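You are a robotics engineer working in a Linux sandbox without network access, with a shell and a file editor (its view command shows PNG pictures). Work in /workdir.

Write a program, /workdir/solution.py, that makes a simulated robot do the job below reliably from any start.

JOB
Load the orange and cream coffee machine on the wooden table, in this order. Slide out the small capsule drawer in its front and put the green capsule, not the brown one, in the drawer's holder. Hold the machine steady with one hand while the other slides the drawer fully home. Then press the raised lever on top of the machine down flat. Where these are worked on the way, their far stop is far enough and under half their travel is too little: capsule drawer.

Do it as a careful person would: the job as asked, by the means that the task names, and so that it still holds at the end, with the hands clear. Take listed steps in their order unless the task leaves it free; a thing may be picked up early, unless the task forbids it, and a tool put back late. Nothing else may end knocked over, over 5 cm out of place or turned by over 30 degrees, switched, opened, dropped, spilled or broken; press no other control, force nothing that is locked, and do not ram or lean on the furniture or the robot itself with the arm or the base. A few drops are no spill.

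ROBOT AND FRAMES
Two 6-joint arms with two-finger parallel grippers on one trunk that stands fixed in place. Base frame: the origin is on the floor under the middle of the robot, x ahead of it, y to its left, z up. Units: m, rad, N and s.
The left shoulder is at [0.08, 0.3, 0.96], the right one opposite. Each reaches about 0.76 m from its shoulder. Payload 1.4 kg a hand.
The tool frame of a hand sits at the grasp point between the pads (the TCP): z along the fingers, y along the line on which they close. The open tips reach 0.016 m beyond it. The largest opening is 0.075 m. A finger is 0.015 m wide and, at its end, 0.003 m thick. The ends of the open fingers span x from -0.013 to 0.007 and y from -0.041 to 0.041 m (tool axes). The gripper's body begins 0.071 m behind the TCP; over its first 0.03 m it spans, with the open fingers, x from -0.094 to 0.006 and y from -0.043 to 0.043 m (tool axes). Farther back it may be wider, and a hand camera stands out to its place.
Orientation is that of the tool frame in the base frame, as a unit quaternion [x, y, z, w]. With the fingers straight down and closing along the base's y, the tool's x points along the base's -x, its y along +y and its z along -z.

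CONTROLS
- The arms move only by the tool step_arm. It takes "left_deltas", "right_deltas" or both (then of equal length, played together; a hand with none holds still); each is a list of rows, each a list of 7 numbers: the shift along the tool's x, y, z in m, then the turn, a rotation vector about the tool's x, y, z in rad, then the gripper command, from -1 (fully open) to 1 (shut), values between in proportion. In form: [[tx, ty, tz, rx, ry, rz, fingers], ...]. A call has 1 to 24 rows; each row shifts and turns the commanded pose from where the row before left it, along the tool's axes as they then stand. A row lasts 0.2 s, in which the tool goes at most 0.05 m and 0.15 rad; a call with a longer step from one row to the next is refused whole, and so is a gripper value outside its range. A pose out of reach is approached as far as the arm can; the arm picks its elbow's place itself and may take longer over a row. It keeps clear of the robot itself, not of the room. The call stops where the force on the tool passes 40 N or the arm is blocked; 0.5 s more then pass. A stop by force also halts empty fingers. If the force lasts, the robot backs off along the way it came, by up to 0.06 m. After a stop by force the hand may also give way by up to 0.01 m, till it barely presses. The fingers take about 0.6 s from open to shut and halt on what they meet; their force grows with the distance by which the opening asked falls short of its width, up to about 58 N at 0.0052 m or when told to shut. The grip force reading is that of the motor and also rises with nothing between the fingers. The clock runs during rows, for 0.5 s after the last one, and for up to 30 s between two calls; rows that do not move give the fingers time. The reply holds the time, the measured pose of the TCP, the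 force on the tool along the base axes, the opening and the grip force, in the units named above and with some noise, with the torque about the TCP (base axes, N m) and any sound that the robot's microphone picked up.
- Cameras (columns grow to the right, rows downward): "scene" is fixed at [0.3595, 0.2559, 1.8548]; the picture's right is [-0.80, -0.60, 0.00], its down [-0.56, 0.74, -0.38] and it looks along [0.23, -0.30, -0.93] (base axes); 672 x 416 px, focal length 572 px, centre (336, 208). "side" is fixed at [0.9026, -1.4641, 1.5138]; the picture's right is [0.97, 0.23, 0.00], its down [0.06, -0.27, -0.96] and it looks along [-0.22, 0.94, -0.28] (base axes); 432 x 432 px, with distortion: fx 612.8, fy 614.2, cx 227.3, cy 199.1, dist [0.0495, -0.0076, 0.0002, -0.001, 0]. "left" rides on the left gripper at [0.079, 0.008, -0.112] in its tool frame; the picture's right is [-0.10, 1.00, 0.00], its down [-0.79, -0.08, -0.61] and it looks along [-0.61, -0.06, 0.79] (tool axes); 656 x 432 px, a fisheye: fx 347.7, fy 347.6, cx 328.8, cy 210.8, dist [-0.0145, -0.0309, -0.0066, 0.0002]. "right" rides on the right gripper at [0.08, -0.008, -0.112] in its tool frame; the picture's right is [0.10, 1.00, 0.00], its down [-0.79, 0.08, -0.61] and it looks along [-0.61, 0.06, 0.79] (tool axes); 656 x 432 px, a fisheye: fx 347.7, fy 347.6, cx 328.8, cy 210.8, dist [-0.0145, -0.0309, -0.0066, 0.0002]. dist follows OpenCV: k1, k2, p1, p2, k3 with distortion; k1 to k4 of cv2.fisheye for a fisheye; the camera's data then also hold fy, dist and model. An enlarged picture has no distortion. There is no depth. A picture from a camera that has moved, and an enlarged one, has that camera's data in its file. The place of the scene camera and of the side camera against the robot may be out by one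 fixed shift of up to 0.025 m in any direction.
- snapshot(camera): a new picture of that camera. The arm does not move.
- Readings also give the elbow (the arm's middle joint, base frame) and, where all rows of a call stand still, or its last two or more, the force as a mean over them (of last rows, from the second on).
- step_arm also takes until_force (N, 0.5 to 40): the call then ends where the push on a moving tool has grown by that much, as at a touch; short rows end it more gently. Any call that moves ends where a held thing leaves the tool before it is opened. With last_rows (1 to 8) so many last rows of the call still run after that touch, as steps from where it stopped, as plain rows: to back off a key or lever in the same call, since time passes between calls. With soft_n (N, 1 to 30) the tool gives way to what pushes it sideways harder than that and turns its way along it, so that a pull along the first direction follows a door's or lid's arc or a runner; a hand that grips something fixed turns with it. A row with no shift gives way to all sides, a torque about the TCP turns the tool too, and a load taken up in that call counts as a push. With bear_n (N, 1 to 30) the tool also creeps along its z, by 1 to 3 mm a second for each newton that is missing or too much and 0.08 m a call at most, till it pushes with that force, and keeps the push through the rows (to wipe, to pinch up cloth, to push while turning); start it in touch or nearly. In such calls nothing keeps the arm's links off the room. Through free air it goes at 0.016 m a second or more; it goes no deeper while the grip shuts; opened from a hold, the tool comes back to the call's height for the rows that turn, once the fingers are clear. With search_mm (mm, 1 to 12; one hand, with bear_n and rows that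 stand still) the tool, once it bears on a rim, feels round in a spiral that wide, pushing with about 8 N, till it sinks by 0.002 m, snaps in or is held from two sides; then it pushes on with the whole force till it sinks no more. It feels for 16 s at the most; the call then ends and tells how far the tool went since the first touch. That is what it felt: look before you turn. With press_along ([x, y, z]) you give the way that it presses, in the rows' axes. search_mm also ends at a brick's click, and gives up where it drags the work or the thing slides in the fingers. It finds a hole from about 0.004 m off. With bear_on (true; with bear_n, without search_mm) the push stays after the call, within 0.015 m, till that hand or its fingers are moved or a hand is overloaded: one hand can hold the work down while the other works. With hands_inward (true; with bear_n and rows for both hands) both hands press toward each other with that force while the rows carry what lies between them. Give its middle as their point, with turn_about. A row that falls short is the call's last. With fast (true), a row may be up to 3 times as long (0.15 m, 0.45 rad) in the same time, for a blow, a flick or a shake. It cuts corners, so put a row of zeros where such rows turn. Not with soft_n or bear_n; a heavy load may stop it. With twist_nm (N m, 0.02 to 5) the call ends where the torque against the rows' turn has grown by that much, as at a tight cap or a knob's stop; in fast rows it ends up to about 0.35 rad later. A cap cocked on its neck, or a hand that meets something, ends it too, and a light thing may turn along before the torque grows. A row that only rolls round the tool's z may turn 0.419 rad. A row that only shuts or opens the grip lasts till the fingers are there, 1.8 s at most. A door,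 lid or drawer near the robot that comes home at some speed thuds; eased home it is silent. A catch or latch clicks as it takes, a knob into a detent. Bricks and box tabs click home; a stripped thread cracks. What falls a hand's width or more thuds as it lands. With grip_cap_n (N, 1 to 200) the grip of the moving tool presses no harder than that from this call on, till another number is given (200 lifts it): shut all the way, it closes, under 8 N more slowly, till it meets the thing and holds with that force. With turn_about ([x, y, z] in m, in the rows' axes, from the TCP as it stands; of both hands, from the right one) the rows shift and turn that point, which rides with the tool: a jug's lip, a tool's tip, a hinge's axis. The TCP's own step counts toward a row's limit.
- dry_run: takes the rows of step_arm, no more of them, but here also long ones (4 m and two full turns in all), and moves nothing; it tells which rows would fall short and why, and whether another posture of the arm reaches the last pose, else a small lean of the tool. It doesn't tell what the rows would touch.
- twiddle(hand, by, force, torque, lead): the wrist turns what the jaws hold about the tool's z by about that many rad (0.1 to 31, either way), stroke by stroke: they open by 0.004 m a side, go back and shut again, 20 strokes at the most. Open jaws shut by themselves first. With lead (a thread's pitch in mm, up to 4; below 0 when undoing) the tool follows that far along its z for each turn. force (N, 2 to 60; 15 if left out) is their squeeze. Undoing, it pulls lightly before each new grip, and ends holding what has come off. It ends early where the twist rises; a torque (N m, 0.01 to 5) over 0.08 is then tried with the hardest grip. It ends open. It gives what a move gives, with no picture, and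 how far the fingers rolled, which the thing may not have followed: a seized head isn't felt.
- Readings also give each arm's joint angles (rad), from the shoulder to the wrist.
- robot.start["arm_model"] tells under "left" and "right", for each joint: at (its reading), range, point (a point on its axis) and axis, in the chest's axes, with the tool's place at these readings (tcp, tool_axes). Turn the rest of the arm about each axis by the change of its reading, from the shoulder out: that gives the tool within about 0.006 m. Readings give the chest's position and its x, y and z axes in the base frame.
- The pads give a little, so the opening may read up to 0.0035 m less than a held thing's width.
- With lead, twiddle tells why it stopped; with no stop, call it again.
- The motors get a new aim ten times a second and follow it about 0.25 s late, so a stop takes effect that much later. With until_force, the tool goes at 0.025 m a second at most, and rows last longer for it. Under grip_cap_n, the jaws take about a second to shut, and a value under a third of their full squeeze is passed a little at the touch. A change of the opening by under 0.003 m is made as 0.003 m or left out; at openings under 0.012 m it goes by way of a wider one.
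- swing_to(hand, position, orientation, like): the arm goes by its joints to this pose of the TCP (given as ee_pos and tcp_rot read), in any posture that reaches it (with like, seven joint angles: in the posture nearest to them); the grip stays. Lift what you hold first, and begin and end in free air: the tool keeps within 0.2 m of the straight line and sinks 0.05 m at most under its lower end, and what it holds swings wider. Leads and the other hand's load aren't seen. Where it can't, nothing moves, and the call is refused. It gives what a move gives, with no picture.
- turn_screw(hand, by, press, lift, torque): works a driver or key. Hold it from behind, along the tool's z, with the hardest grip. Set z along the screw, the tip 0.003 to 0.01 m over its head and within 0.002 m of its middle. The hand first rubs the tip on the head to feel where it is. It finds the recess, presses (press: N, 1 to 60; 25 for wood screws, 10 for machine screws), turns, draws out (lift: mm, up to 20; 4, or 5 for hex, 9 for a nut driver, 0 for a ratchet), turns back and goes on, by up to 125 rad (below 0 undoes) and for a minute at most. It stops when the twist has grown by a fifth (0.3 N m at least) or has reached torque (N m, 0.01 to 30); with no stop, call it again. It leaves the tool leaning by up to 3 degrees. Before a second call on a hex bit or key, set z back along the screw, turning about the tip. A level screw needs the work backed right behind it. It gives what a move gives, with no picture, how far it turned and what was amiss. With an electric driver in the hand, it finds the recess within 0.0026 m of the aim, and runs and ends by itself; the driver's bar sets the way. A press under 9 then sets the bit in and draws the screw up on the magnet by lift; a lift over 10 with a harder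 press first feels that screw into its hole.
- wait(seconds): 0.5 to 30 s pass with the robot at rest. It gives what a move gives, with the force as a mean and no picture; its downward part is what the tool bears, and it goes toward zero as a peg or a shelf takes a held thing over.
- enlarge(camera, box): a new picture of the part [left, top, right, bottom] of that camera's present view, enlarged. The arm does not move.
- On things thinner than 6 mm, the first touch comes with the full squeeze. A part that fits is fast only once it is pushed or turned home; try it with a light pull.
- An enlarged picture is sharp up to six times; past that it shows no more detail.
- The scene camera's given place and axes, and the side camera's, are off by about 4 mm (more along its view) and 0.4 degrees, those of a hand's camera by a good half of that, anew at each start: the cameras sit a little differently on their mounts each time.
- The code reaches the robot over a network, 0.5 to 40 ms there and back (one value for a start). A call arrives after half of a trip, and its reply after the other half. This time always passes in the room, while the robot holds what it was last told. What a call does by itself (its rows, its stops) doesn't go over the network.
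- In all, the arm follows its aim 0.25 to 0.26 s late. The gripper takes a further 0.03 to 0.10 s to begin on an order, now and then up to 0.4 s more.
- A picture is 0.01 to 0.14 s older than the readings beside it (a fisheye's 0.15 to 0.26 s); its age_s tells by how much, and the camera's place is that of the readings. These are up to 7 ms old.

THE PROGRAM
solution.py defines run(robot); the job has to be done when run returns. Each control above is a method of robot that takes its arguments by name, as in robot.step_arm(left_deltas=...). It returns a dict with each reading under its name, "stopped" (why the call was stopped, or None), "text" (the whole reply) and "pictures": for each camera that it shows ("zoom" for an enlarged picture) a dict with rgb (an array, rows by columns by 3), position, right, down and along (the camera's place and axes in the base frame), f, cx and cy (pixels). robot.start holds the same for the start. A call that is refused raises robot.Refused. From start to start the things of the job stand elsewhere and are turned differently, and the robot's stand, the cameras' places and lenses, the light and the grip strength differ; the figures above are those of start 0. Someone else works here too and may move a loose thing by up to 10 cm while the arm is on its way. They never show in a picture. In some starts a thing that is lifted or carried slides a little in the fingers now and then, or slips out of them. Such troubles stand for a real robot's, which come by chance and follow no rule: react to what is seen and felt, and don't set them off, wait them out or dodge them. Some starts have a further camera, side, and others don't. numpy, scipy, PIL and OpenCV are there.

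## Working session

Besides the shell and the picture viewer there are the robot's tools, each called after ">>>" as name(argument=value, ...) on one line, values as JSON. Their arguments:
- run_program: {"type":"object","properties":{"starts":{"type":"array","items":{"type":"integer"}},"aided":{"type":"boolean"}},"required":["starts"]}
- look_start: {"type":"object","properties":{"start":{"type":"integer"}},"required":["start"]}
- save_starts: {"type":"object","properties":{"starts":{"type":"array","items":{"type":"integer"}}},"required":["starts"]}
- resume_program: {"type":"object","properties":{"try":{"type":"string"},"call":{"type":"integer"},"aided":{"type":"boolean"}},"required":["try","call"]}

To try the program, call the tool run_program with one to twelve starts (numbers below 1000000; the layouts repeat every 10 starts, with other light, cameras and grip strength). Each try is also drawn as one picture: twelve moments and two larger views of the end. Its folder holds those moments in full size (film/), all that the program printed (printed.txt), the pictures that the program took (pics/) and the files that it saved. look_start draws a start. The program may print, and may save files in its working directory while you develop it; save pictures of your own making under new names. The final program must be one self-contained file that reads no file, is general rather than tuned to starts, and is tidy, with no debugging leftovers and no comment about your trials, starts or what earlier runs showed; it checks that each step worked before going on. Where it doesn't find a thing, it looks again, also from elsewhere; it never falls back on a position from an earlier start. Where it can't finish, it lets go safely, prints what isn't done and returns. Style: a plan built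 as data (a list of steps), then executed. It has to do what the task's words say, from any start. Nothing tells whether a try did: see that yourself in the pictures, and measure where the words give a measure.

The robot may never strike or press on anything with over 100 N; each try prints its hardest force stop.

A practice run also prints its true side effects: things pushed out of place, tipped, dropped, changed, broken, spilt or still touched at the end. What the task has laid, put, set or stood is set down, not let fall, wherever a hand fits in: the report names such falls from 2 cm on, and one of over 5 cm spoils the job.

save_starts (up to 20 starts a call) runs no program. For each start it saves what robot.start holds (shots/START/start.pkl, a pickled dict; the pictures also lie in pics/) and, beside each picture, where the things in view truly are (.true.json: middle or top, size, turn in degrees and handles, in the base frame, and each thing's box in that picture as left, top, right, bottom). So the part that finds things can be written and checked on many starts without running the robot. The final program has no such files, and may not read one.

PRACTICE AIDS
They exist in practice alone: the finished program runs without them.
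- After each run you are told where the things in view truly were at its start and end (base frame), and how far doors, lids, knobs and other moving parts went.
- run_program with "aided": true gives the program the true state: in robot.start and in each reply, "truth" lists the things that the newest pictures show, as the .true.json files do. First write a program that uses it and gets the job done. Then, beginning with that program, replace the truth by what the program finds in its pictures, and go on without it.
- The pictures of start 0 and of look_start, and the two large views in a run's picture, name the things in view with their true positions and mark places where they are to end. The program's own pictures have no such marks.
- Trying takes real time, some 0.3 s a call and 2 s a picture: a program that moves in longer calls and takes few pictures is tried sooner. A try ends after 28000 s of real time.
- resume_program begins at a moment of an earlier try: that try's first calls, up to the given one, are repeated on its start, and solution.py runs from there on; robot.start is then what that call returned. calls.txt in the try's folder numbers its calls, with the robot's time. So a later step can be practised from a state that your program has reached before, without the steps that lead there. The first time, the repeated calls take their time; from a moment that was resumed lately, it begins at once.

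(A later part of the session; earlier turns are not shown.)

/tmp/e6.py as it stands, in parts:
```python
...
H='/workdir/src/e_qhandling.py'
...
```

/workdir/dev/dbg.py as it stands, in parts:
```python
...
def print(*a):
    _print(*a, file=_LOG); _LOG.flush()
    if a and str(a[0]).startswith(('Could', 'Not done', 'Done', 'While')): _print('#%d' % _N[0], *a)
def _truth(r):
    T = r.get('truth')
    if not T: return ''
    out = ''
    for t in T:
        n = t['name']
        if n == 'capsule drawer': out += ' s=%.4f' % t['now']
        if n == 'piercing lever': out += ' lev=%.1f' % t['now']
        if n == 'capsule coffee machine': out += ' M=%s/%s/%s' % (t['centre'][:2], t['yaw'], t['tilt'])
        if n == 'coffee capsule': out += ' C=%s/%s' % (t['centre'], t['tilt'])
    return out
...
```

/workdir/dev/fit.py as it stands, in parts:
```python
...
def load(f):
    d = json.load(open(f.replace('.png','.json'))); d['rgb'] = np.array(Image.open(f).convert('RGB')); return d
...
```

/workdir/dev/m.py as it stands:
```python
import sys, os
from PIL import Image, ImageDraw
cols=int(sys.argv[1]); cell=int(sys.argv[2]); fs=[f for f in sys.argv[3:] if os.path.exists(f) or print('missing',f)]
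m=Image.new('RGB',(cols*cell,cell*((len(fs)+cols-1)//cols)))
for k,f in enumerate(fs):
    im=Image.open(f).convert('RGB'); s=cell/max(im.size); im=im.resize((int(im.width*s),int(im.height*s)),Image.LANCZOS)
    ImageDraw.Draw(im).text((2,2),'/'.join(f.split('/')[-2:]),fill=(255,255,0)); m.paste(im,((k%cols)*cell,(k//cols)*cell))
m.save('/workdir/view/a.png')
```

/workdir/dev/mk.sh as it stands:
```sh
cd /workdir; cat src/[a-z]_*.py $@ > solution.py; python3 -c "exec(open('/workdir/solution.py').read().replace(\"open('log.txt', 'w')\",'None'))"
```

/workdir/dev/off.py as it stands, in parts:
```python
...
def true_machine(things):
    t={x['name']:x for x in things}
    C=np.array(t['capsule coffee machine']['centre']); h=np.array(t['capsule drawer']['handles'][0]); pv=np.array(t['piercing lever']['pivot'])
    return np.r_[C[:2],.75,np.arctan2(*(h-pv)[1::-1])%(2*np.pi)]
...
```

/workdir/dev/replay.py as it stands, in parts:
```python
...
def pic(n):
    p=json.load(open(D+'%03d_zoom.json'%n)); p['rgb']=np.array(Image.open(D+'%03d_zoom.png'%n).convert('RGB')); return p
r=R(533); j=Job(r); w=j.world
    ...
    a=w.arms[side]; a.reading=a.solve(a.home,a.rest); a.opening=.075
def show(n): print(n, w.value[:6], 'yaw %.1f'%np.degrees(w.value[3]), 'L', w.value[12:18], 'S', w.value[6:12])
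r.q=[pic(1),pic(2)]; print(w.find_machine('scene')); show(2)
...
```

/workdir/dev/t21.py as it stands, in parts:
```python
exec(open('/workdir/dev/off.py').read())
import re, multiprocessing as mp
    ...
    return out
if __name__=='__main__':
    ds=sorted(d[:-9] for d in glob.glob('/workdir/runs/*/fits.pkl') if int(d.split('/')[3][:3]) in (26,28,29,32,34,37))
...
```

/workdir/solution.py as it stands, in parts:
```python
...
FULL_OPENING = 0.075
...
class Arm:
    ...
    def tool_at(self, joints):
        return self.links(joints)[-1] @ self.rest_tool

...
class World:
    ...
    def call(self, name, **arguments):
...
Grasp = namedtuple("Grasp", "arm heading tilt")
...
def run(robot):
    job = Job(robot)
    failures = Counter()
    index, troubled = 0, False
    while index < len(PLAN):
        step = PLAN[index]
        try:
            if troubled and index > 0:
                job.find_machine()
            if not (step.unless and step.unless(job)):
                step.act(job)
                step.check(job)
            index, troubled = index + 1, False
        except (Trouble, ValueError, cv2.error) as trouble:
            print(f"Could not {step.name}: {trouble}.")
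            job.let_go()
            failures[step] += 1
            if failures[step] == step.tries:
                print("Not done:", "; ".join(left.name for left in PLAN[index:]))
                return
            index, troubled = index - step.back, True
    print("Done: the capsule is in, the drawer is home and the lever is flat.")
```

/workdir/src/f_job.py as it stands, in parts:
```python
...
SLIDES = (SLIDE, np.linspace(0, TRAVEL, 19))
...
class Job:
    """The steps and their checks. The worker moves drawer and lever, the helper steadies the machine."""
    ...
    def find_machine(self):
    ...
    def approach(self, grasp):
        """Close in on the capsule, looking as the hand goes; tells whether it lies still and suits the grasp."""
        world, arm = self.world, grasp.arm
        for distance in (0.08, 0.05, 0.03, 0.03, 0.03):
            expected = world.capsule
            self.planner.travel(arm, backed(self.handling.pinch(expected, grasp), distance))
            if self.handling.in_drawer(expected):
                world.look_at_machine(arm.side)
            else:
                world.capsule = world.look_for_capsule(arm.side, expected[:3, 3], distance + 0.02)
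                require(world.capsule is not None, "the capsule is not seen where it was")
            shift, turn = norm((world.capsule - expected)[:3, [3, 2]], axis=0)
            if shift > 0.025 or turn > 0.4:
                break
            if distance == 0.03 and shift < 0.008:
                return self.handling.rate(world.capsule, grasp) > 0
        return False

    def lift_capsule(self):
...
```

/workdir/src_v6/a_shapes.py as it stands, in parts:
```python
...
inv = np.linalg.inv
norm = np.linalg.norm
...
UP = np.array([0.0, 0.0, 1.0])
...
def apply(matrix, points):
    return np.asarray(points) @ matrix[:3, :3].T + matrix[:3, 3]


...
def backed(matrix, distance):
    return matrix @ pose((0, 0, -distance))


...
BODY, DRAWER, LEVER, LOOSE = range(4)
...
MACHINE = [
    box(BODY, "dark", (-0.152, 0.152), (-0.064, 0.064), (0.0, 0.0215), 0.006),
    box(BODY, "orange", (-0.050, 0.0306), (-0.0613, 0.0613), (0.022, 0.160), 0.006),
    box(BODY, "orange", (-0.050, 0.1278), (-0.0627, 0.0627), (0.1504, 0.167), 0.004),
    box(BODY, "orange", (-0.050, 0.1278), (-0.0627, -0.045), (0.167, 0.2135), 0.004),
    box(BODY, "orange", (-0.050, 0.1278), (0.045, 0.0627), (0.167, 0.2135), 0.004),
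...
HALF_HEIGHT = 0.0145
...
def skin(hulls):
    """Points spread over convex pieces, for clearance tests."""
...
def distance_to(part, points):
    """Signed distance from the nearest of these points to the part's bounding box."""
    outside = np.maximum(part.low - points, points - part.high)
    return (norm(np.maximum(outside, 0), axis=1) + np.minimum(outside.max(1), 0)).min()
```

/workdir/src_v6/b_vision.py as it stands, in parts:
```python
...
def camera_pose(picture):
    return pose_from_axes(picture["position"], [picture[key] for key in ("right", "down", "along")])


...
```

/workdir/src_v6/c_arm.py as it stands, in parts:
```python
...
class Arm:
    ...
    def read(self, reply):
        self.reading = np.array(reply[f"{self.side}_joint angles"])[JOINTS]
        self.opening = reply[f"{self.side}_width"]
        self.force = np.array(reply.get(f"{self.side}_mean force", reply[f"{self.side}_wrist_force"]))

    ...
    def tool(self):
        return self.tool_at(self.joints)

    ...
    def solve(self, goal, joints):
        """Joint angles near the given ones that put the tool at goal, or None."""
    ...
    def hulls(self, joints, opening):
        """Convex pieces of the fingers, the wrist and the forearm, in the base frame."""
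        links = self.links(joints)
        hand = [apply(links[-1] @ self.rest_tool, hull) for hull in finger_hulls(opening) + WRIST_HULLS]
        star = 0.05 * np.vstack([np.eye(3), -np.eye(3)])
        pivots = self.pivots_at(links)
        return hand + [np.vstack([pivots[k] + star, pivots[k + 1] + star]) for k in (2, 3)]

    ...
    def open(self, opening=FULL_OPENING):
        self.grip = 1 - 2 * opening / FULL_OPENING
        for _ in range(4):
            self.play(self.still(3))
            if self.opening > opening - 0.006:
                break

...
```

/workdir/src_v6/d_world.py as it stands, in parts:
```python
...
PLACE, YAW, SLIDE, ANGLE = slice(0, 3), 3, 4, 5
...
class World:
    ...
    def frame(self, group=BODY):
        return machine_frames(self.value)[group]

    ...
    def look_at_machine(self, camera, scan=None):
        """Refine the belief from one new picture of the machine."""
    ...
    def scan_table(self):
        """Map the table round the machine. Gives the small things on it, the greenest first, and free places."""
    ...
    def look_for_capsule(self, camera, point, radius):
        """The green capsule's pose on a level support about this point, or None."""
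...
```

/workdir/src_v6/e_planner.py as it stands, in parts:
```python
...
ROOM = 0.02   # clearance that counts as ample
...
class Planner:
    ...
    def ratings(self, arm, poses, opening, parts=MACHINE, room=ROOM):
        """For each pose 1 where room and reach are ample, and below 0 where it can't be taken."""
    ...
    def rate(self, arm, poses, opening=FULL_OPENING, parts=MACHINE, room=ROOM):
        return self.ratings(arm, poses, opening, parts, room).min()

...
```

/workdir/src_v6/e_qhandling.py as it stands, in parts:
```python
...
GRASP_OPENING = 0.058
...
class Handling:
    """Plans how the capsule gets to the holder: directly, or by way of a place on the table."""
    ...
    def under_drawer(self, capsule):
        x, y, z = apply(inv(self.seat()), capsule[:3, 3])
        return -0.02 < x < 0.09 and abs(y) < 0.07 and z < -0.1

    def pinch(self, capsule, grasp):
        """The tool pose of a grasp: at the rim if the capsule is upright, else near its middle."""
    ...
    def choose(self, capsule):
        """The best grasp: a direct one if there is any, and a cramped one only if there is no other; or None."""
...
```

```bash
cd /workdir && cat dev/off.py; sed -n 592,838p solution.py
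```

```text
import sys, pickle, json, time, glob
import numpy as np, cv2
from PIL import Image
src=''.join(open(f).read() for f in sorted(glob.glob('/workdir/src/[a-z]_*.py')))
exec(compile(src,'solution','exec'))
np.set_printoptions(precision=3,suppress=True,linewidth=200)
class Fake:
    Refused=KeyError
    def __init__(s,st):
        s.start=pickle.load(open(f'/workdir/shots/{st}/start.pkl','rb')); s.pics=dict(s.start['pictures'])
        s.things=json.load(open(f'/workdir/shots/{st}/pics/000_scene.true.json'))['things']
    def enlarge(s,camera,box):
        p=dict(s.pics[camera])
        if camera=='scene':
            l,t,r,b=box; k=672/max(r-l,b-t)
            p['rgb']=cv2.resize(p['rgb'][t:b,l:r],None,fx=k,fy=k,interpolation=cv2.INTER_CUBIC); p['f']*=k; p['cx']=(p['cx']-l)*k; p['cy']=(p['cy']-t)*k
        return {'pictures':{'zoom':p},'text':''}
def true_machine(things):
    t={x['name']:x for x in things}
    C=np.array(t['capsule coffee machine']['centre']); h=np.array(t['capsule drawer']['handles'][0]); pv=np.array(t['piercing lever']['pivot'])
    return np.r_[C[:2],.75,np.arctan2(*(h-pv)[1::-1])%(2*np.pi)]
def sheet(ims,cols,out,scale=1):
    W=max(i.shape[1] for i in ims); H=max(i.shape[0] for i in ims)
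    m=Image.new('RGB',(W*cols,H*((len(ims)+cols-1)//cols)))
    for k,im in enumerate(ims): m.paste(Image.fromarray(im),((k%cols)*W,(k//cols)*H))
    if scale!=1: m=m.resize((int(m.width*scale),int(m.height*scale)),Image.LANCZOS)
    m.save(out)
class World:
    """The robot's senses and the belief that they feed."""

    def __init__(self, robot):
        self.robot = robot
        self.chest = pose_from_axes(robot.start["chest position"], robot.start["chest axes"])
        self.value, self.spread = np.zeros(len(DOUBTS)), np.diag(DOUBTS ** 2)
        self.value[ANGLE] = RAISED
        self.arms = {side: Arm(self, side) for side in SIDES}
        self.last_seen = {side: arm.reading for side, arm in self.arms.items()}
        self.capsule = None
        self.clutter, self.beside_bulk = [], None   # the tops of small things, and a map of large ones
        self.clicks = 0
        self.chance = np.random.default_rng(0)

    def call(self, name, **arguments):
        try:
            reply = getattr(self.robot, name)(**arguments)
        except self.robot.Refused as refusal:
            raise Trouble(f"{name} was refused: {refusal}") from refusal
        self.clicks += "heard: click" in reply["text"]
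        if "left_width" in reply:
            for arm in self.arms.values():
                arm.read(reply)
        return reply

    def frame(self, group=BODY):
        return machine_frames(self.value)[group]

    @property
    def heading(self):
        """The direction from the machine's front to its back."""
        return wrapped(self.value[YAW] - np.pi)

    def doubt(self, index, amount):
        """Allow for an unseen change of these entries of the belief."""
        extra = np.zeros(len(self.value))
        extra[index] = amount
        self.spread = self.spread + np.diag(extra ** 2)

    def view(self, camera, point=None, radius=None, fingers=True):
        """A new picture, enlarged round a point; its eye(value) is the camera's true pose."""
        lens, arm = self.robot.start["pictures"][camera], self.arms.get(camera)
        reading = arm and arm.reading

        def eye(value):
            errors = value[ERRORS[camera]]
            return arm.tool_at(reading + errors) @ arm.mount if arm else nudged(camera_pose(lens), errors)

        size = np.array(lens["rgb"].shape[1::-1])
        corners = np.r_[0, 0, size]
        if point is not None:
            local = apply(inv(eye(self.value)), point)
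            angle = np.arctan2(norm(local[:2]), local[2])
            off = lens["f"] * (angle if lens.get("model") == "fisheye" else np.tan(angle))
            half = np.clip(lens["f"] * radius / norm(local), 30, 0.465 * size.min())
            border = half + np.array([0.1 * size[0] if arm else 0, 0])
            middle = np.clip((lens["cx"], lens["cy"]) + off * local[:2] / norm(local[:2]), border, size - border)
            corners = np.r_[middle - half, middle + half]
        view = View(self.call("enlarge", camera=camera, box=[int(c) for c in corners])["pictures"]["zoom"])
        view.eye = eye
        for other in self.arms.values():
            hulls = other.hulls(other.joints, other.opening)[:5 * fingers if other is arm else None]
            view.hide([apply(inv(eye(self.value)), hull) for hull in hulls])
        return view

    def from_above(self, view, channel, height):
        """A colour map, laid onto the level plane at this height."""
        points = apply(inv(view.eye(self.value)), np.insert(GRID, 2, height, axis=2))
        pixels = view.project(points)
        shown = (pixels > 0).all(2) & (pixels < view.size).all(2) & view.free[view.index(pixels)]
        return view.sample(channel, pixels), shown

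    def fit_machine(self, view, value, spread, search, scan=None, guess=None):
        """Fit the machine's model; scan = (entry, values) first tries each value for a moving part."""
        def model(trial):
            camera = inv(view.eye(trial))
            return [camera @ frame for frame in machine_frames(trial)]

        def agreement(trial):
            edges = Drawing(view, MACHINE, model(trial)).outline(groups)
            return contrast(view, edges, np.zeros((1, 2)), 1.2).sum() - FAINT * view.free[view.index(edges.pixel)].sum()

        groups = (BODY, DRAWER, LEVER)
        result = fit(view, MACHINE, groups, model, value, spread, search, guess)
        if scan is None:
            return result
        trials = np.tile(result.value, (len(scan[1]), 1))
        trials[:, scan[0]] = scan[1]
        return fit(view, MACHINE, groups, model, value, spread, guess=max(trials, key=agreement), reaches=REACHES[2:])

    def accept(self, result, matches):
        """Adopt a fit if enough of the model's edges were found in the picture."""
        good = result.matches > matches and result.share > (0.35 if result.matches > 70 else 0.42)
        if good:
            self.value, self.spread = result.value, result.spread
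        return good

    def places_by_top(self):
        """Likely (x, y, z, yaw) of the machine, the likeliest last, from a search for its top from above."""
        view, places = self.view("scene"), []
        for height in TABLE_HEIGHTS:
            image = self.from_above(view, PALE, height + TOP)[0] + self.from_above(view, BRIGHT, height + TOP)[0]
            for yaw in rad(np.arange(90, 271, 6)):
                template, middle = top_template(yaw)
                scores = cv2.matchTemplate(image, template, cv2.TM_CCOEFF_NORMED)
                row, column = np.unravel_index(scores.argmax(), scores.shape)
                place = GRID[row + 30, column + 30] - middle * np.array([np.cos(yaw), np.sin(yaw)])
                places.append((scores.max(), *place, height, yaw))
        return np.array(sorted(places))[-3:, 1:]

    def places_by_outline(self, view):
        """Likely (x, y, z, yaw) of the machine, from a search for its outline within the arms' reach."""
        def agreement(place):
            frames = [inv(view.eye(self.value)) @ frame for frame in machine_frames(np.r_[place, self.value[4:]])]
            return best_shift(view, Drawing(view, MACHINE, frames).outline([BODY]), 60)[0]

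        places = itertools.product(np.arange(0.5, 0.8, 0.07), np.arange(-0.21, 0.22, 0.07), TABLE_HEIGHTS[2:3],
                                   rad(np.arange(120, 241, 12)))
        return sorted(places, key=agreement)[-12:]

    def find_machine(self, camera):
        """Search a camera's view for the machine and fit the model there; tells whether it was found."""
        self.doubt(slice(0, 4), DOUBTS[:4])
        if camera in self.arms:
            view = self.view(camera, (0.62, 0.0, 0.88), 0.3)
            places, search = self.places_by_outline(view), 60
        else:
            places, search = self.places_by_top(), 16
            view = self.view(camera, places[-1, :3] + 0.15 * UP, 0.24)
        fits = [self.fit_machine(view, np.r_[place, self.value[4:]], self.spread, search) for place in places]
        return self.accept(max(fits, key=lambda result: result.matches), 45)

    def look_at_machine(self, camera, scan=None):
        """Refine the belief from one new picture of the machine."""
        if camera in self.arms:
            reading = self.arms[camera].reading
            self.doubt(ERRORS[camera], 0.002 + 0.015 * min(1.0, norm(reading - self.last_seen[camera])))
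            self.last_seen[camera] = reading
        if scan:
            self.doubt(scan[0], np.ptp(scan[1]))
        self.doubt([0, 1, YAW, SLIDE, ANGLE], (0.002, 0.002, 0.01, 0.0015, 0.01))
        view = self.view(camera, apply(self.frame(), (0.10, 0, 0.15)), 0.24)
        best = self.fit_machine(view, self.value, self.spread, 40, scan)
        for guess in self.chance.multivariate_normal(self.value, self.spread, 8):
            if best.share < 0.6:
                guess[[SLIDE, ANGLE]] = self.value[[SLIDE, ANGLE]]
                other = self.fit_machine(view, self.value, self.spread, 120, scan, guess)
                best = max(best, other, key=lambda result: result.matches)
        require(self.accept(best, 45), f"the {camera} camera does not show the machine as expected")

    def look_at_knob(self, camera):
        """Refine the belief from a hand camera's picture of the lever's knob."""
        self.doubt(ERRORS[camera], 0.01)
        self.doubt(ANGLE, 0.01)
        view = self.view(camera, apply(self.frame(LEVER), KNOB.corners.mean(0)), 0.08)
        result = self.fit_machine(view, self.value, self.spread, 60)
        require(self.accept(result, 14), f"the {camera} camera does not show the lever's knob")

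    def scan_table(self):
        """Map the table round the machine. Gives the small things on it, the greenest first, and free places."""
        view = self.view("scene")
        camera = inv(view.eye(self.value))
        view.hide([apply(camera @ self.frame(part.group), part.corners) for part in MACHINE])
        height = self.value[2] + 2 * HALF_HEIGHT
        redness, shown = self.from_above(view, RED, height)
        near = norm(GRID - apply(self.frame(), (0.10, 0, 0))[:2], axis=2)
        paler = np.median(redness[shown & (near < 0.2)]) - redness
        bare = (shown & (abs(paler) < 0.14)).astype(np.float32)
        self.beside_bulk = distance_from_bulk(bare * (near < 0.55), shown)

        ring = (np.abs(np.hypot(*np.mgrid[-8:9, -8:9]) - 7) < 1).astype(np.float32)
        wood, seen = [cv2.filter2D(mask, -1, ring) for mask in (bare, shown.astype(np.float32))]
        thing = cv2.GaussianBlur((shown & (paler > 0.14)).astype(np.float32), (0, 0), 2.0)
        score = thing * wood / np.maximum(seen, 0.8 * ring.sum())
        peaks = (score > 0.5) & (score == maximum_filter(score, 9)) & (near < 0.45)
        greenness = maximum_filter(self.from_above(view, GREEN, height)[0], 11)
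        things = GRID[peaks][np.argsort(-(score + 2 * greenness)[peaks])][:8]
        free = GRID[::8, ::8][(cv2.blur(bare, (23, 23)) > 0.97)[::8, ::8]]
        return np.insert(things, 2, height, axis=1), np.insert(free, 2, self.value[2], axis=1)

    def gap_to_clutter(self, points):
        """How near these points come to the other things on the table."""
        gaps = [1.0]
        for top in self.clutter:
            beside, above = norm((points - top)[:, :2], axis=1) - RIM, points[:, 2] - top[2]
            gaps.append(np.hypot(np.maximum(beside, 0), np.maximum(above, 0)).min())
        if self.beside_bulk is not None:
            column, row = ((points[:, :2] - GRID[0, 0]) / CELL).T
            beside = map_coordinates(self.beside_bulk, [row, column], order=0, mode="nearest")
            gaps.append(np.hypot(beside, np.maximum(points[:, 2] - self.value[2] - BULK_HEIGHT, 0)).min())
        return min(gaps)

    def fit_capsule(self, view, guess, doubts):
        """The capsule's pose near a guess, and how well it explains the picture (0 to 1)."""
        camera = inv(view.eye(self.value))
        frames = [camera @ frame for frame in machine_frames(self.value)]
        parts = CAPSULE + [part for part in MACHINE if part.group != LEVER]
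        size = min(view.focal * RIM / norm((camera @ guess)[:3, 3]), 140)
        reaches = [reach for reach in (32, 23) if reach < 0.4 * size] + list(REACHES)
        result = fit(view, parts, [LOOSE], lambda change: frames + [camera @ nudged(guess, change)],
                     np.zeros(6), np.diag(np.square(doubts)), max(32, int(size)), reaches=reaches)
        found = nudged(guess, result.value)
        window = view.project(apply(camera @ found, block(*[(-0.022, 0.022)] * 3)))
        low, high = np.clip([window.min(0), window.max(0)], 0, view.size - 1)
        pixels = np.stack(np.meshgrid(*np.linspace(low, high, 70).T), -1).reshape(-1, 2)
        pixels = pixels[view.free[view.index(pixels)]]
        drawing = Drawing(view, parts, frames + [camera @ found])
        expected, green = drawing.paints[drawing.seen_at(pixels)] == "green", view.sample(GREEN, pixels) > GREENISH
        return found, (result.share + (expected & green).sum() / max(1, (expected | green).sum())) / 2

    def best_capsule(self, view, guesses):
        """The capsule's pose from the best of these (guess, doubts), also tried nearer and farther; or None."""
        def best_of(trials):
            return max(((*self.fit_capsule(view, *trial), trial[1]) for trial in trials), key=lambda result: result[1])

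        found, _, doubts = best_of(guesses)
        sight = found[:3, 3] - view.eye(self.value)[:3, 3]
        steps = (0, -0.008, 0.008) if norm(sight) < 0.4 else (0,)
        found, overlap, _ = best_of((pose(step * sight / norm(sight)) @ found, doubts) for step in steps)
        return found if overlap > 0.45 else None

    def look_for_capsule(self, camera, point, radius):
        """The green capsule's pose on a level support about this point, or None."""
        view = self.view(camera, point, radius)
        eye = view.eye(self.value)
        green = ((view.maps[GREEN] > GREENISH) & view.free).astype(np.uint8)
        count, labels = cv2.connectedComponents(cv2.dilate(green, np.ones((7, 7), np.uint8)))
        spots = []
        for label in range(1, count):
            middle, size = cv2.minEnclosingCircle(np.argwhere(labels == label)[:, ::-1].astype(np.float32))
            ray = eye[:3, :3] @ view.rays(np.array([middle]))[0]
            by_level, by_size = (point[2] - eye[2, 3]) / ray[2], 0.0225 * view.focal / size
            weight = 1 / (1 + (0.1 * by_size * ray[2] / 0.008) ** 2)
            place = eye[:3, 3] + ray * (weight * by_size + (1 - weight) * by_level)
            if 0.5 < by_level / by_size < 1.8 and norm(place - point) < 1.5 * radius:
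                spots.append((green[labels == label].sum(), *place))
        if not spots:
            return None
        return self.best_capsule(view, [(pose(max(spots)[1:]) @ rest, doubts) for rest, doubts in RESTING])

# ---------------------------------------------------------------- planning

ROOM = 0.02   # clearance that counts as ample
UNREACHABLE = -9.0
DETOURS = [np.r_[step, 0, 0, 0] * size for size in (0.06, 0.12) for step in block((-1, 0), (0, -1, 1), (0, 1, -1))]
```

```bash
cd /workdir && cat > dev/replay833.py <<'E'
exec(open('/workdir/dev/off.py').read())
D='/workdir/runs/041_start833/pics/'
class R(Fake):
    def enlarge(s,camera,box): return {'pictures':{'zoom':s.q.pop(0)},'text':''}
def pic(n):
    p=json.load(open(D+'%03d_zoom.json'%n)); p['rgb']=np.array(Image.open(D+'%03d_zoom.png'%n).convert('RGB')); return p
r=R(833); j=Job(r); w=j.world
def put(side,n,op):
    a=w.arms[side]; p=pic(n); q=a.solve(camera_pose(p)@inv(a.mount),a.reading); a.reading=q; a.opening=op; r.q=[p]; return p
def home(side):
    a=w.arms[side]; a.reading=a.solve(a.home,a.rest); a.opening=.075
def show(n): print(n, w.value[:6], 'yaw %.1f'%np.degrees(w.value[3]), 'L', w.value[12:18])
print('true',true_machine(r.things), [t['centre'] for t in r.things if t['name']=='coffee capsule'])
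r.q=[pic(1),pic(2)]; print(w.find_machine('scene')); show(2)
home('left');home('right'); r.q=[pic(6)]; w.look_at_machine('scene',SLIDES); show(6)
for side,n,op,s in [('left',8,.075,None),('left',13,0,None),('left',16,0,None),('right',25,.075,None),('right',27,.075,None),('right',36,.044,.016),('right',41,.044,.07)]:
    put(side,n,op)
    if s: w.value[SLIDE]=s
    w.look_at_machine(side); show(n)
home('left');home('right'); r.q=[pic(52)]; w.look_at_machine('scene',SLIDES); show(52)
r.q=[pic(53)]; things,free=w.scan_table(); print(things)
r.q=[pic(54)]; w.capsule=w.look_for_capsule('scene',things[0]-HALF_HEIGHT*UP,.05); print(w.capsule[:3,3])
w.clutter=[p for p in things if norm((p-w.capsule[:3,3])[:2])>.03]
j.worker,j.helper=w.arms['right'],w.arms['left']; j.handling=H=Handling(w,j.planner,[j.worker,j.helper],free)
def tell(g):
    c=w.capsule; tool=H.pinch(c,g)
    print('   grasp',g.arm.side,'head %.0f tilt %.0f rate %.2f'%(np.degrees(g.heading),np.degrees(g.tilt),H.rate(c,g)),'under',H.under_drawer(c),
      'along', j.planner.ratings(g.arm,[backed(tool,x) for x in np.arange(0,.081,.01)],GRASP_OPENING)*ROOM*1e3)
g=H.choose(w.capsule); tell(g); H.tried.append(g)
a=w.arms['left']
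put('left',57,.075); w.look_at_machine('left'); show(57)
def gap():
    pts=skin(a.hulls(a.joints,a.opening)); loc=apply(inv(w.frame(DRAWER)),pts)
    return [round(1e3*distance_to(p,loc),1) for p in MACHINE if p.group==DRAWER]
for n,d in ((60,.08),(63,.05),(65,.08),(68,.05),(70,.03)):
    put('left',n,GRASP_OPENING); w.capsule=w.look_for_capsule('left',w.capsule[:3,3],d+.02)
    print(n,'capsule',w.capsule[:3,3],'tool',a.tool[:3,3],'gap to drawer',gap()); tell(g)
    if n==63: g=H.choose(w.capsule); print('  new'); tell(g); H.tried.append(g)
if __name__=='__main__':
    pickle.dump((w.value,w.capsule,w.clutter,free,w.beside_bulk),open('/workdir/dev/s833.pkl','wb'))
    print(H.choose(w.capsule))
E
time python3 dev/replay833.py
```

```text
true [ 0.704 -0.021  0.75   3.049] [[0.447, 0.048, 0.764], [0.396, -0.028, 0.764]]
True
2 [ 0.69  -0.033  0.769  3.054 -0.     0.948] yaw 175.0 L [0. 0. 0. 0. 0. 0.]
6 [ 0.69  -0.033  0.769  3.054 -0.     0.947] yaw 175.0 L [-0. -0. -0. -0. -0. -0.]
8 [ 0.696 -0.026  0.759  3.048  0.     0.947] yaw 174.6 L [ 0.006 -0.007  0.002  0.041 -0.011  0.043]
13 [ 0.699 -0.026  0.758  3.049 -0.     0.947] yaw 174.7 L [-0.007 -0.01   0.002  0.049 -0.015  0.028]
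16 [ 0.696 -0.024  0.758  3.051 -0.     0.947] yaw 174.8 L [-0.009 -0.015  0.013  0.048 -0.015  0.028]
25 [ 0.699 -0.021  0.759  3.056 -0.     0.947] yaw 175.1 L [-0.014 -0.012  0.006  0.05  -0.015  0.029]
27 [ 0.7   -0.021  0.758  3.057 -0.     0.947] yaw 175.1 L [-0.015 -0.011  0.007  0.048 -0.014  0.029]
36 [ 0.702 -0.019  0.757  3.057  0.016  0.947] yaw 175.2 L [-0.017 -0.009  0.008  0.046 -0.014  0.03 ]
41 [ 0.701 -0.019  0.757  3.055  0.069  0.947] yaw 175.0 L [-0.017 -0.01   0.008  0.045 -0.015  0.03 ]
52 [ 0.701 -0.02   0.757  3.055  0.069  0.945] yaw 175.0 L [-0.017 -0.009  0.009  0.045 -0.014  0.03 ]
[[ 0.446  0.048  0.786]
 [ 0.81  -0.308  0.786]
 [ 0.394 -0.028  0.786]]
[0.445 0.048 0.77 ]
   grasp left head -33 tilt 45 rate 1.00 under False along [20. 20. 20. 20. 20. 20. 20. 20. 20.]
57 [ 0.701 -0.02   0.757  3.053  0.069  0.945] yaw 174.9 L [-0.013 -0.006  0.002  0.04  -0.022  0.033]
60 capsule [0.448 0.044 0.769] tool [0.393 0.086 0.842] gap to drawer [np.float64(93.9), np.float64(77.5), np.float64(105.0), np.float64(120.4)]
   grasp left head -33 tilt 45 rate 0.99 under False along [19.864 20.    20.    20.    20.    20.    20.    20.    20.   ]
63 capsule [ 0.452 -0.02   0.77 ] tool [0.414 0.066 0.819] gap to drawer [np.float64(65.6), np.float64(48.4), np.float64(73.8), np.float64(91.8)]
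   grasp left head -33 tilt 45 rate 0.28 under True along [ 7.558  7.001  5.514  5.783  5.576  8.754 15.795 20.    20.   ]
  new
   grasp left head -39 tilt 45 rate 0.15 under True along [ 3.095  5.461  5.033  3.901  5.225  4.884 11.588 19.57  20.   ]
65 capsule [ 0.453 -0.029  0.77 ] tool [0.402 0.02  0.838] gap to drawer [np.float64(50.6), np.float64(27.7), np.float64(62.7), np.float64(72.6)]
   grasp left head -39 tilt 45 rate -0.08 under True along [ 8.63   1.565  0.151 -1.263 -1.6   -0.807  4.547 13.535 20.   ]
68 capsule [ 0.453 -0.029  0.771] tool [ 0.422 -0.001  0.822] gap to drawer [np.float64(30.7), np.float64(0.0), np.float64(39.3), np.float64(50.8)]
   grasp left head -39 tilt 45 rate -0.05 under True along [ 8.182  1.116 -0.298 -1.712 -0.989 -0.196  5.23  14.315 20.   ]
70 capsule [ 0.452 -0.029  0.771] tool [ 0.429 -0.013  0.805] gap to drawer [np.float64(22.2), np.float64(-0.7), np.float64(30.2), np.float64(42.9)]
   grasp left head -39 tilt 45 rate -0.05 under True along [ 8.06   0.995 -0.419 -1.833 -1.073 -0.278  5.628 14.754 20.   ]
None
real	0m21.885s
user	0m20.144s
sys	0m0.286s
```

```bash
cd /workdir && python3 - <<'E'
p='src/f_job.py'; s=open(p).read()
old='''            if shift > 0.025 or turn > 0.4:
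                break
            if distance == 0.03 and shift < 0.008:
                return self.handling.rate(world.capsule, grasp) > 0
        return False
'''
new='''            if shift > 0.025 or turn > 0.4 or self.handling.rate(world.capsule, grasp) <= 0:
                break
            if distance == 0.03 and shift < 0.008:
                return True
        return False
'''
assert s.count(old)==1; open(p,'w').write(s.replace(old,new))
E
sh dev/mk.sh && diff final_v3.py solution.py; cp solution.py final_v4.py; ls runs | sed 's/.*start//' | sort -n | uniq | tr '\n' ' '
```

```text
1355c1355
<             if shift > 0.025 or turn > 0.4:
---
>             if shift > 0.025 or turn > 0.4 or self.handling.rate(world.capsule, grasp) <= 0:
1358c1358
<                 return self.handling.rate(world.capsule, grasp) > 0
---
>                 return True
0 1 2 3 4 6 7 8 13 14 21 29 35 46 52 64 79 83 97 108 115 121 132 143 154 165 176 187 198 200 211 228 239 240 257 266 276 281 292 304 310 322 333 345 368 370 383 394 407 419 500 511 522 533 544 555 566 577 588 599 600 603 604 608 612 613 700 711 722 733 744 755 766 777 788 799 802 810 821 833 844 855 866 877 888 899 922 937 
```

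>>> run_program(starts=[833])

```text
start 833: the program ran to its end; ended at 250 s after 154 calls; force stops 0; side effects: none; picture: runs/043_start833/film.png
truly, at the start (base frame, m): capsule drawer middle [0.59, -0.011, 0.924], slid to 0.0001 (shut 0.0, open 0.072); coffee capsule middle [0.447, 0.048, 0.764], turned -90.0 degrees; capsule holder top [0.613, -0.013, 0.924], turned -95.0 degrees; capsule coffee machine middle [0.704, -0.021, 0.871], turned -95.0 degrees; piercing lever middle [0.676, -0.019, 1.079], turned to 54.3 degrees (shut 0.0, open 55.0); coffee capsule middle [0.396, -0.028, 0.764], turned 135.0 degrees; long coffee button middle [0.608, -0.052, 0.995], slid to -0.0 (shut 0.0, open 0.002); tea towel middle [0.572, -0.573, 1.037], its own corners [[0.661, -0.478, 0.911], [0.473, -0.657, 0.913], [0.491, -0.667, 0.918], [0.67, -0.483, 0.921]], 6% lying open; short coffee button middle [0.615, 0.026, 0.995], slid to -0.0 (shut 0.0, open 0.002); capsule coffee machine plug middle [0.807, -0.31, 0.771], turned 134.0 degrees
truly, at the end (base frame, m): capsule drawer middle [0.59, -0.011, 0.924], slid to 0.0 (shut 0.0, open 0.072); coffee capsule middle [0.613, -0.012, 0.939], turned -62.0 degrees; capsule holder top [0.613, -0.013, 0.924], turned -95.0 degrees; capsule coffee machine middle [0.704, -0.021, 0.871], turned -95.0 degrees; piercing lever middle [0.637, -0.015, 1.002], turned to -0.0 degrees (shut 0.0, open 55.0); tea towel middle [0.572, -0.573, 1.037], its own corners [[0.661, -0.478, 0.911], [0.473, -0.657, 0.913], [0.491, -0.667, 0.918], [0.67, -0.483, 0.921]], 6% lying open; coffee capsule middle [0.396, -0.028, 0.764], turned 135.0 degrees
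truly, parts that move: capsule drawer slides from 0 (shut) to 72 (open) mm: 0.1 at the start, 0 to 70.2 on the way, 0 at the end; piercing lever turns from 0 (shut) to 55 (open) degrees: 54.3 at the start, -0 to 54.4 on the way, -0 at the end; long coffee button slides from 0 (shut) to 2 (open) mm: -0 at the start, -0 to -0 on the way, -0 at the end; short coffee button slides from 0 (shut) to 2 (open) mm: -0 at the start, -0 to -0 on the way, -0 at the end; radio tuning knob turns from 0 (shut) to 270 (open) degrees: 0 at the start, 0 to 0 on the way, 0 at the end
Done: the capsule is in, the drawer is home and the lever is flat.
```

```bash
cd /workdir && cat > dev/crop.py <<'E'
import sys, glob
from PIL import Image, ImageDraw
fs=sorted(glob.glob(sys.argv[1]+'/film/*.png'))
m=Image.new('RGB',(6*260,2*260))
for k,f in enumerate(fs):
    im=Image.open(f).convert('RGB'); W,H=im.size
    c=im.crop((int(W*.46),int(H*.42),int(W*.46)+int(H*.36),int(H*.78))).resize((260,260),Image.LANCZOS)
    ImageDraw.Draw(c).text((2,2),f.split('/')[-1],fill=(255,255,0)); m.paste(c,((k%6)*260,(k//6)*260))
m.save('view/b.png')
E
python3 dev/crop.py runs/043_start833; python3 dev/m.py 6 240 $(ls runs/043_start833/pics/*zoom.png | sed -n '13,24p')
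```

```text
(no output)
```

View /workdir/view/b.png

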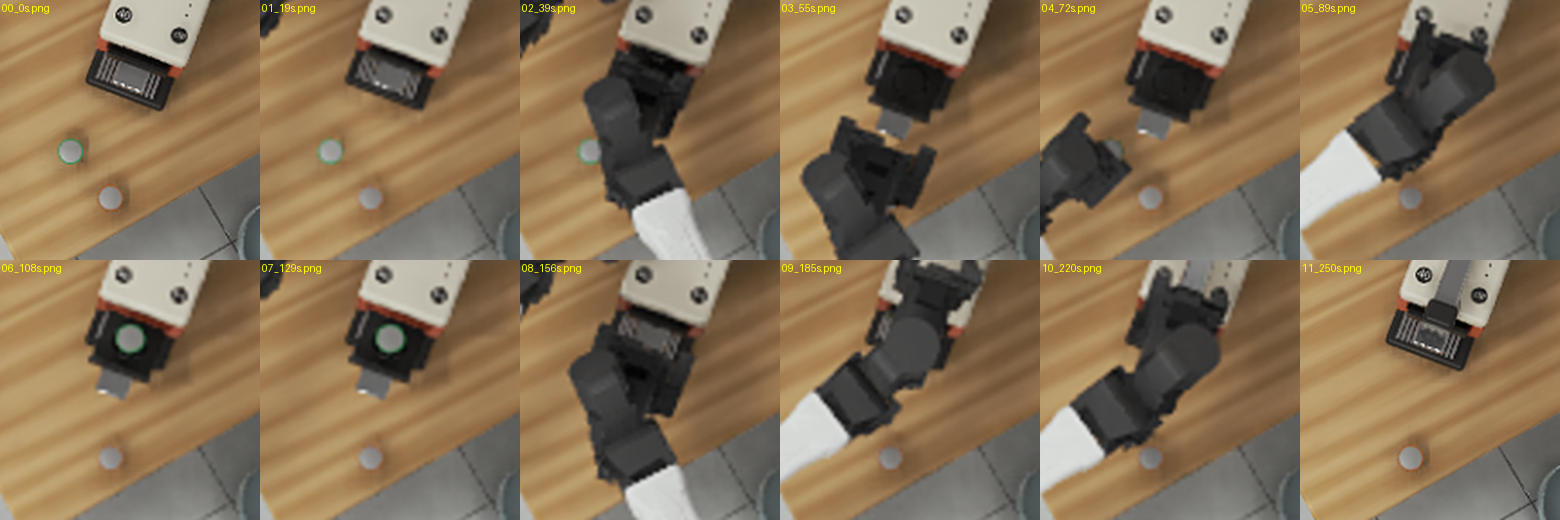

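View /workdir/view/a.png

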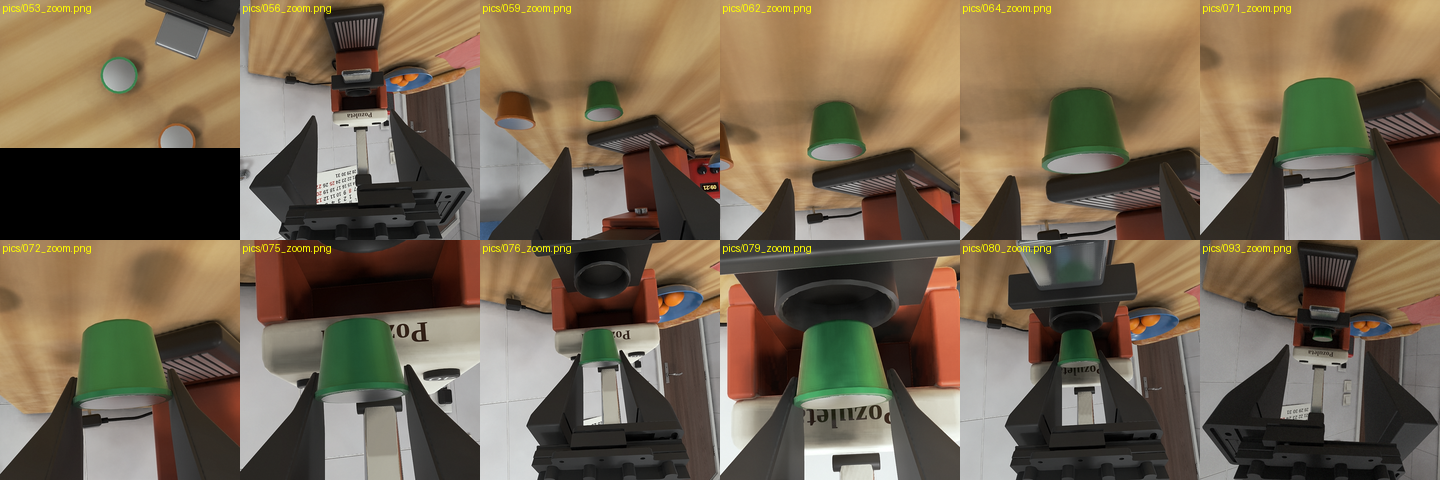

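```bash
cd /workdir && cat dev/bundle.py; echo ----; cat dev/under.py; echo ----; cat dev/under2.py; echo ----; cat dev/drop.py; ls -d runs/04* ; ls runs/042* 2>/dev/null | head
```

```text
from fit import *
acc={}
for st in range(10):
    Ti=np.linalg.inv(machine_T(st))
    for x in json.load(open(f'shots/{st}/pics/000_scene.true.json'))['things']:
        for k in ('centre','top','pivot','handles'):
            if k in x and any(n in x['name'] for n in ('drawer','holder','lever','button')):
                p=np.array(x[k]).reshape(-1); acc.setdefault((x['name'],k),[]).append(Ti[:3,:3]@p+Ti[:3,3])
for k,v in acc.items(): print(k,np.mean(v,0))
L=[]
def add(run,st,ids,s,hand=None,w=0.075):
    for i in ids: L.append((f'runs/{run}/pics/{i:03d}_zoom.png',st,s,hand,w))
add('002_start0',0,[1,2,3,6,7,8],0)
add('004_start1',1,[37,38],.072); add('004_start1',1,[32],.072,'right')
add('005_start6',6,[3,6,8],0,'right'); add('005_start6',6,[14],.072,'right'); add('005_start6',6,[15,16],.072)
add('006_start2',2,[1,2],0); add('006_start2',2,[5,8,10,12],0,'left'); add('006_start2',2,[21,23,25,28],.0699,'left'); add('006_start2',2,[31,32,33,34,35,36,38,39],.0699)
G=dict(G0); G.update(base_f=.1455,base_w=.06,head_w=.06,cap_w=.06,wall_in=.045,pl_b=.128,pl_f=.135,pl_w=.043,pl_lo=.17,pl_hi=.195,tab_f=.166,head_z=.155,floor_z=.167,tray_w=.04,cap_f=.124,head_f=.124)
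G=json.load(open('dev/G.json')); G.update(but_u=.0925,knob_a=.148,knob_b=.178,knob_w=.023,knob_lo=-.01,knob_hi=.01,base_r=.006,cap_r=.008)
fixed=['base_r','cap_r','but_u','but_v','ring_u','wall_in','floor_z','head_r','pl_r','tab_r','knob_r','but_z']
free=[k for k in G if k not in fixed]
views=[]
for f,st,s,hand,w in L:
    v=View(load(f)); T0=np.linalg.inv(machine_T(st))@v.T
    if hand: mask_hand(v,hand,w)
    T=coarse(v,T0,parts(G,s),reach=80 if hand else 60)
    if hand: T=refine(v,T,parts(G,s),sched=(20,14,10))[0]
    views.append([v,T0,T,s,hand])
Gp=dict(G)
for reach in (10,8,7,6,5,4,4,3,3):
    nv=len(views); N=6*nv+len(free); blocks=[]
    for a,(v,T0,T,s,hand) in enumerate(views):
        P=parts(G,s); S,X,pix,n,ch,sg=outline(v,T,P); d,w0=edges(v,pix,n,ch,sg,reach)
        J=np.zeros((len(d),N))
        J[:,6*a:6*a+6]=np.stack([((v.px(X,bump(T,e*1e-5))-pix)*n).sum(1)/1e-5 for e in np.eye(6)],1)
        for b,k in enumerate(free):
            G2=dict(G); G2[k]+=1e-5; J[:,6*nv+b]=((v.px(points(parts(G2,s),S),T)-pix)*n).sum(1)/1e-5
        blocks.append((J,d,w0))
    J=np.vstack([b[0] for b in blocks]); d=np.concatenate([b[1] for b in blocks]); w0=np.concatenate([b[2] for b in blocks])
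    x0=np.concatenate([np.r_[T[:3,3]-T0[:3,3],Rot.from_matrix(T[:3,:3]@T0[:3,:3].T).as_rotvec()] for v,T0,T,s,h in views]+[[G[k]-Gp[k] for k in free]])
    Lm=np.concatenate([np.repeat(1/np.array((.015,.07) if h else (.012,.008))**2,3) for v,T0,T,s,h in views]+[np.full(len(free),1/.01**2)])*4
    x=np.zeros(N)
    for _ in range(8):
        w=w0/(1+((d-J@x)/(reach/3))**2)**2
        x=np.linalg.solve(J.T@(J*w[:,None])+np.diag(Lm),J.T@(w*d)-Lm*x0)
    for a,vw in enumerate(views): vw[2]=bump(vw[2],x[6*a:6*a+6])
    for b,k in enumerate(free): G[k]+=x[6*nv+b]
    print(reach,len(d),round(w.sum()),np.sqrt((w*(d-J@x)**2).sum()/w.sum()))
print({k:round(float(v),4) for k,v in G.items()})
json.dump(G,open('dev/G.json','w'))
ims=[]
for (f,*_),(v,T0,T,s,hand) in zip(L,views):
    S,X,pix,n,ch,sg=outline(v,T,parts(G,s)); d,w=edges(v,pix,n,ch,sg,3)
    ims.append(draw(v,pix,w=w*(abs(d)<1.5)))
    if hand:
        A=T0@np.linalg.inv(CAM[hand]); B=T@np.linalg.inv(CAM[hand])
        print(f[5:],'tcp true-read mm',np.round((B[:3,3]-A[:3,3])*1e3,1),'deg',np.round(np.degrees(Rot.from_matrix(B[:3,:3]@A[:3,:3].T).as_rotvec()),1))
sheet([ims[i] for i in (8,10,23,0,6,13)],3,'view/a.png')
----
# development only: before the job, stand the capsule where the open drawer will cover it
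_fm0 = PLAN[0].act
_placed = []
def find_machine(self):
    _fm0(self)
    if not _placed:
        _placed.append(1)
        self.find_capsule(); self.lift_capsule(); arm = self.carrier
        place = apply(self.world.frame(), (0.192, 0.0, 0.017))
        tools = [hand_pose((0, 0, 0), self.world.heading + s, lean_of(self.in_hand)) for s in rad([0, -20, 20, -40, 40, -60, 60])]
        for t in tools: t[:3, 3] = place - t[:3, :3] @ self.in_hand[:3, 3]
        self.taken_at = max(tools, key=lambda t: self.planner.rate(arm, [t], GRASP_OPENING))
        self.handling.setting_down = lambda *a: None
        self.set_down(); self.clear_hands(); _print('placed')
PLAN[0] = PLAN[0]._replace(act=find_machine)
----
# development only: before the job, stand the capsule near where the open drawer will cover it
_fm0 = PLAN[0].act
_placed = []
def find_machine(self):
    _fm0(self)
    if not _placed:
        _placed.append(1)
        rng = np.random.default_rng(int(abs(self.world.value[:4].sum()) * 1e7))
        u, v = rng.uniform(0.215, 0.255), rng.uniform(-0.06, 0.06)
        self.find_capsule(); self.lift_capsule(); arm = self.carrier
        place = apply(self.world.frame(), (u, v, 0.017))
        tools = [hand_pose((0, 0, 0), self.world.heading + s, lean_of(self.in_hand)) for s in rad([0, -20, 20, -40, 40, -60, 60])]
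        for t in tools: t[:3, 3] = place - t[:3, :3] @ self.in_hand[:3, 3]
        self.taken_at = max(tools, key=lambda t: self.planner.rate(arm, [t], GRASP_OPENING))
        self.handling.setting_down = lambda *a: None
        self.set_down(); self.clear_hands(); _print('placed %.3f %.3f' % (u, v))
PLAN[0] = PLAN[0]._replace(act=find_machine)
----
# development only: drop the capsule once, part of the way to the holder
_sc = Job.set_capsule
_dropped = []
def set_capsule(self):
    if not _dropped:
        _dropped.append(1)
        arm = self.carrier
        rng = np.random.default_rng(int(abs(self.world.value[12:].sum()) * 1e7))
        share = rng.uniform(*DROP)
        goal = raised(self.seating_pose(), 0.06); start = arm.tool
        via = nudged(start, difference(start, goal) * share)
        if self.planner.rate(arm, [via]) < 0.5: via = raised(start, 0.15 * share)
        self.planner.travel(arm, via)
        _print('drop at share %.2f height %.3f' % (share, arm.tool[2, 3] - 0.75))
        arm.open(0.045); arm.grip = 1.0
        raise Trouble('dropped on purpose')
    _sc(self)
PLAN = [st._replace(act=set_capsule) if st.name.startswith('put') else st for st in PLAN]
DROP = (0.85, 1.0)
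runs/040_start722
runs/041_start802
runs/041_start810
runs/041_start821
runs/041_start833
runs/041_start844
runs/041_start855
runs/041_start866
runs/041_start877
runs/041_start888
runs/041_start899
runs/041_start922
runs/041_start937
runs/043_start833
```

```bash
cd /workdir && sed -i "s|    if n==63: g=H.choose|    if n==63: pickle.dump((w.value,w.spread,w.capsule,w.clutter,free,w.beside_bulk,(g.heading,g.tilt)),open('/workdir/dev/s833_63.pkl','wb'))\n    if n==63: g=H.choose|" dev/replay833.py && python3 dev/replay833.py | tail -3 && cat > dev/res833.py <<'E'

# development only: take the job up at the moment when the capsule had moved
_init = Job.__init__
def _again(self, robot):
    class Proxy:
        start = _pickle.load(open('/workdir/shots/833/start.pkl', 'rb'))
        def __getattr__(s, k): return getattr(robot, k)
    _init(self, Proxy()); w = self.world
    w.call('wait', seconds=0.5)
    for a in w.arms.values(): a.aim = a.tool_at(a.reading); w.last_seen[a.side] = a.reading
    w.arms['left'].grip = 1 - 2 * GRASP_OPENING / FULL_OPENING
    w.value, w.spread, w.capsule, w.clutter, free, w.beside_bulk, g = _pickle.load(open('/workdir/dev/s833_63.pkl', 'rb'))
    self.worker, self.helper = w.arms['right'], w.arms['left']
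    self.handling = Handling(w, self.planner, [self.worker, self.helper], free)
    self.handling.tried.append(Grasp(w.arms['left'], *g))
    def once(arm, scan=None): del self.survey
    self.survey = once
Job.__init__ = _again
E
sh dev/mk.sh dev/dbg.py dev/res833.py && sed -i 's/    index, troubled = 0, False/    index, troubled = 6, False/' solution.py && grep -n "index, troubled = 6" solution.py
```

```text
70 capsule [ 0.452 -0.029  0.771] tool [ 0.429 -0.013  0.805] gap to drawer [np.float64(22.2), np.float64(-0.7), np.float64(30.2), np.float64(42.9)]
   grasp left head -39 tilt 45 rate -0.05 under True along [ 8.06   0.995 -0.419 -1.833 -1.073 -0.278  5.628 14.754 20.   ]
None
1561:    index, troubled = 6, False
```

>>> resume_program(try="041_start833", call=51, aided=true)

```text
start 833: the program ran to its end; ended at 290 s after 126 calls; force stops 0; side effects: none; picture: runs/044_start833/film.png
truly, at the start (base frame, m): capsule drawer middle [0.59, -0.011, 0.924], slid to 0.0001 (shut 0.0, open 0.072); coffee capsule middle [0.447, 0.048, 0.764], turned -90.0 degrees; capsule holder top [0.613, -0.013, 0.924], turned -95.0 degrees; capsule coffee machine middle [0.704, -0.021, 0.871], turned -95.0 degrees; piercing lever middle [0.676, -0.019, 1.079], turned to 54.3 degrees (shut 0.0, open 55.0); coffee capsule middle [0.396, -0.028, 0.764], turned 135.0 degrees; long coffee button middle [0.608, -0.052, 0.995], slid to -0.0 (shut 0.0, open 0.002); tea towel middle [0.572, -0.573, 1.037], its own corners [[0.661, -0.478, 0.911], [0.473, -0.657, 0.913], [0.491, -0.667, 0.918], [0.67, -0.483, 0.921]], 6% lying open; short coffee button middle [0.615, 0.026, 0.995], slid to -0.0 (shut 0.0, open 0.002); capsule coffee machine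 plug middle [0.807, -0.31, 0.771], turned 134.0 degrees
truly, at the end (base frame, m): capsule drawer middle [0.59, -0.011, 0.924], slid to 0.0 (shut 0.0, open 0.072); coffee capsule middle [0.61, -0.013, 0.939], turned -144.0 degrees; capsule holder top [0.613, -0.013, 0.924], turned -95.0 degrees; capsule coffee machine middle [0.704, -0.022, 0.871], turned -95.0 degrees; piercing lever middle [0.637, -0.016, 1.003], turned to 0.3 degrees (shut 0.0, open 55.0); tea towel middle [0.572, -0.573, 1.037], its own corners [[0.661, -0.478, 0.911], [0.473, -0.657, 0.913], [0.491, -0.667, 0.918], [0.67, -0.483, 0.921]], 6% lying open; coffee capsule middle [0.396, -0.028, 0.764], turned 135.0 degrees
truly, parts that move: capsule drawer slides from 0 (shut) to 72 (open) mm: 0.1 at the start, 0 to 70.5 on the way, 0 at the end; piercing lever turns from 0 (shut) to 55 (open) degrees: 54.3 at the start, 0.2 to 54.5 on the way, 0.3 at the end; long coffee button slides from 0 (shut) to 2 (open) mm: -0 at the start, -0 to -0 on the way, -0 at the end; short coffee button slides from 0 (shut) to 2 (open) mm: -0 at the start, -0 to -0 on the way, -0 at the end; radio tuning knob turns from 0 (shut) to 270 (open) degrees: 0 at the start, 0 to 0 on the way, 0 at the end
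#4 Could not pick up the green capsule: there is no room to take the capsule.
#126 Done: the capsule is in, the drawer is home and the lever is flat.
```

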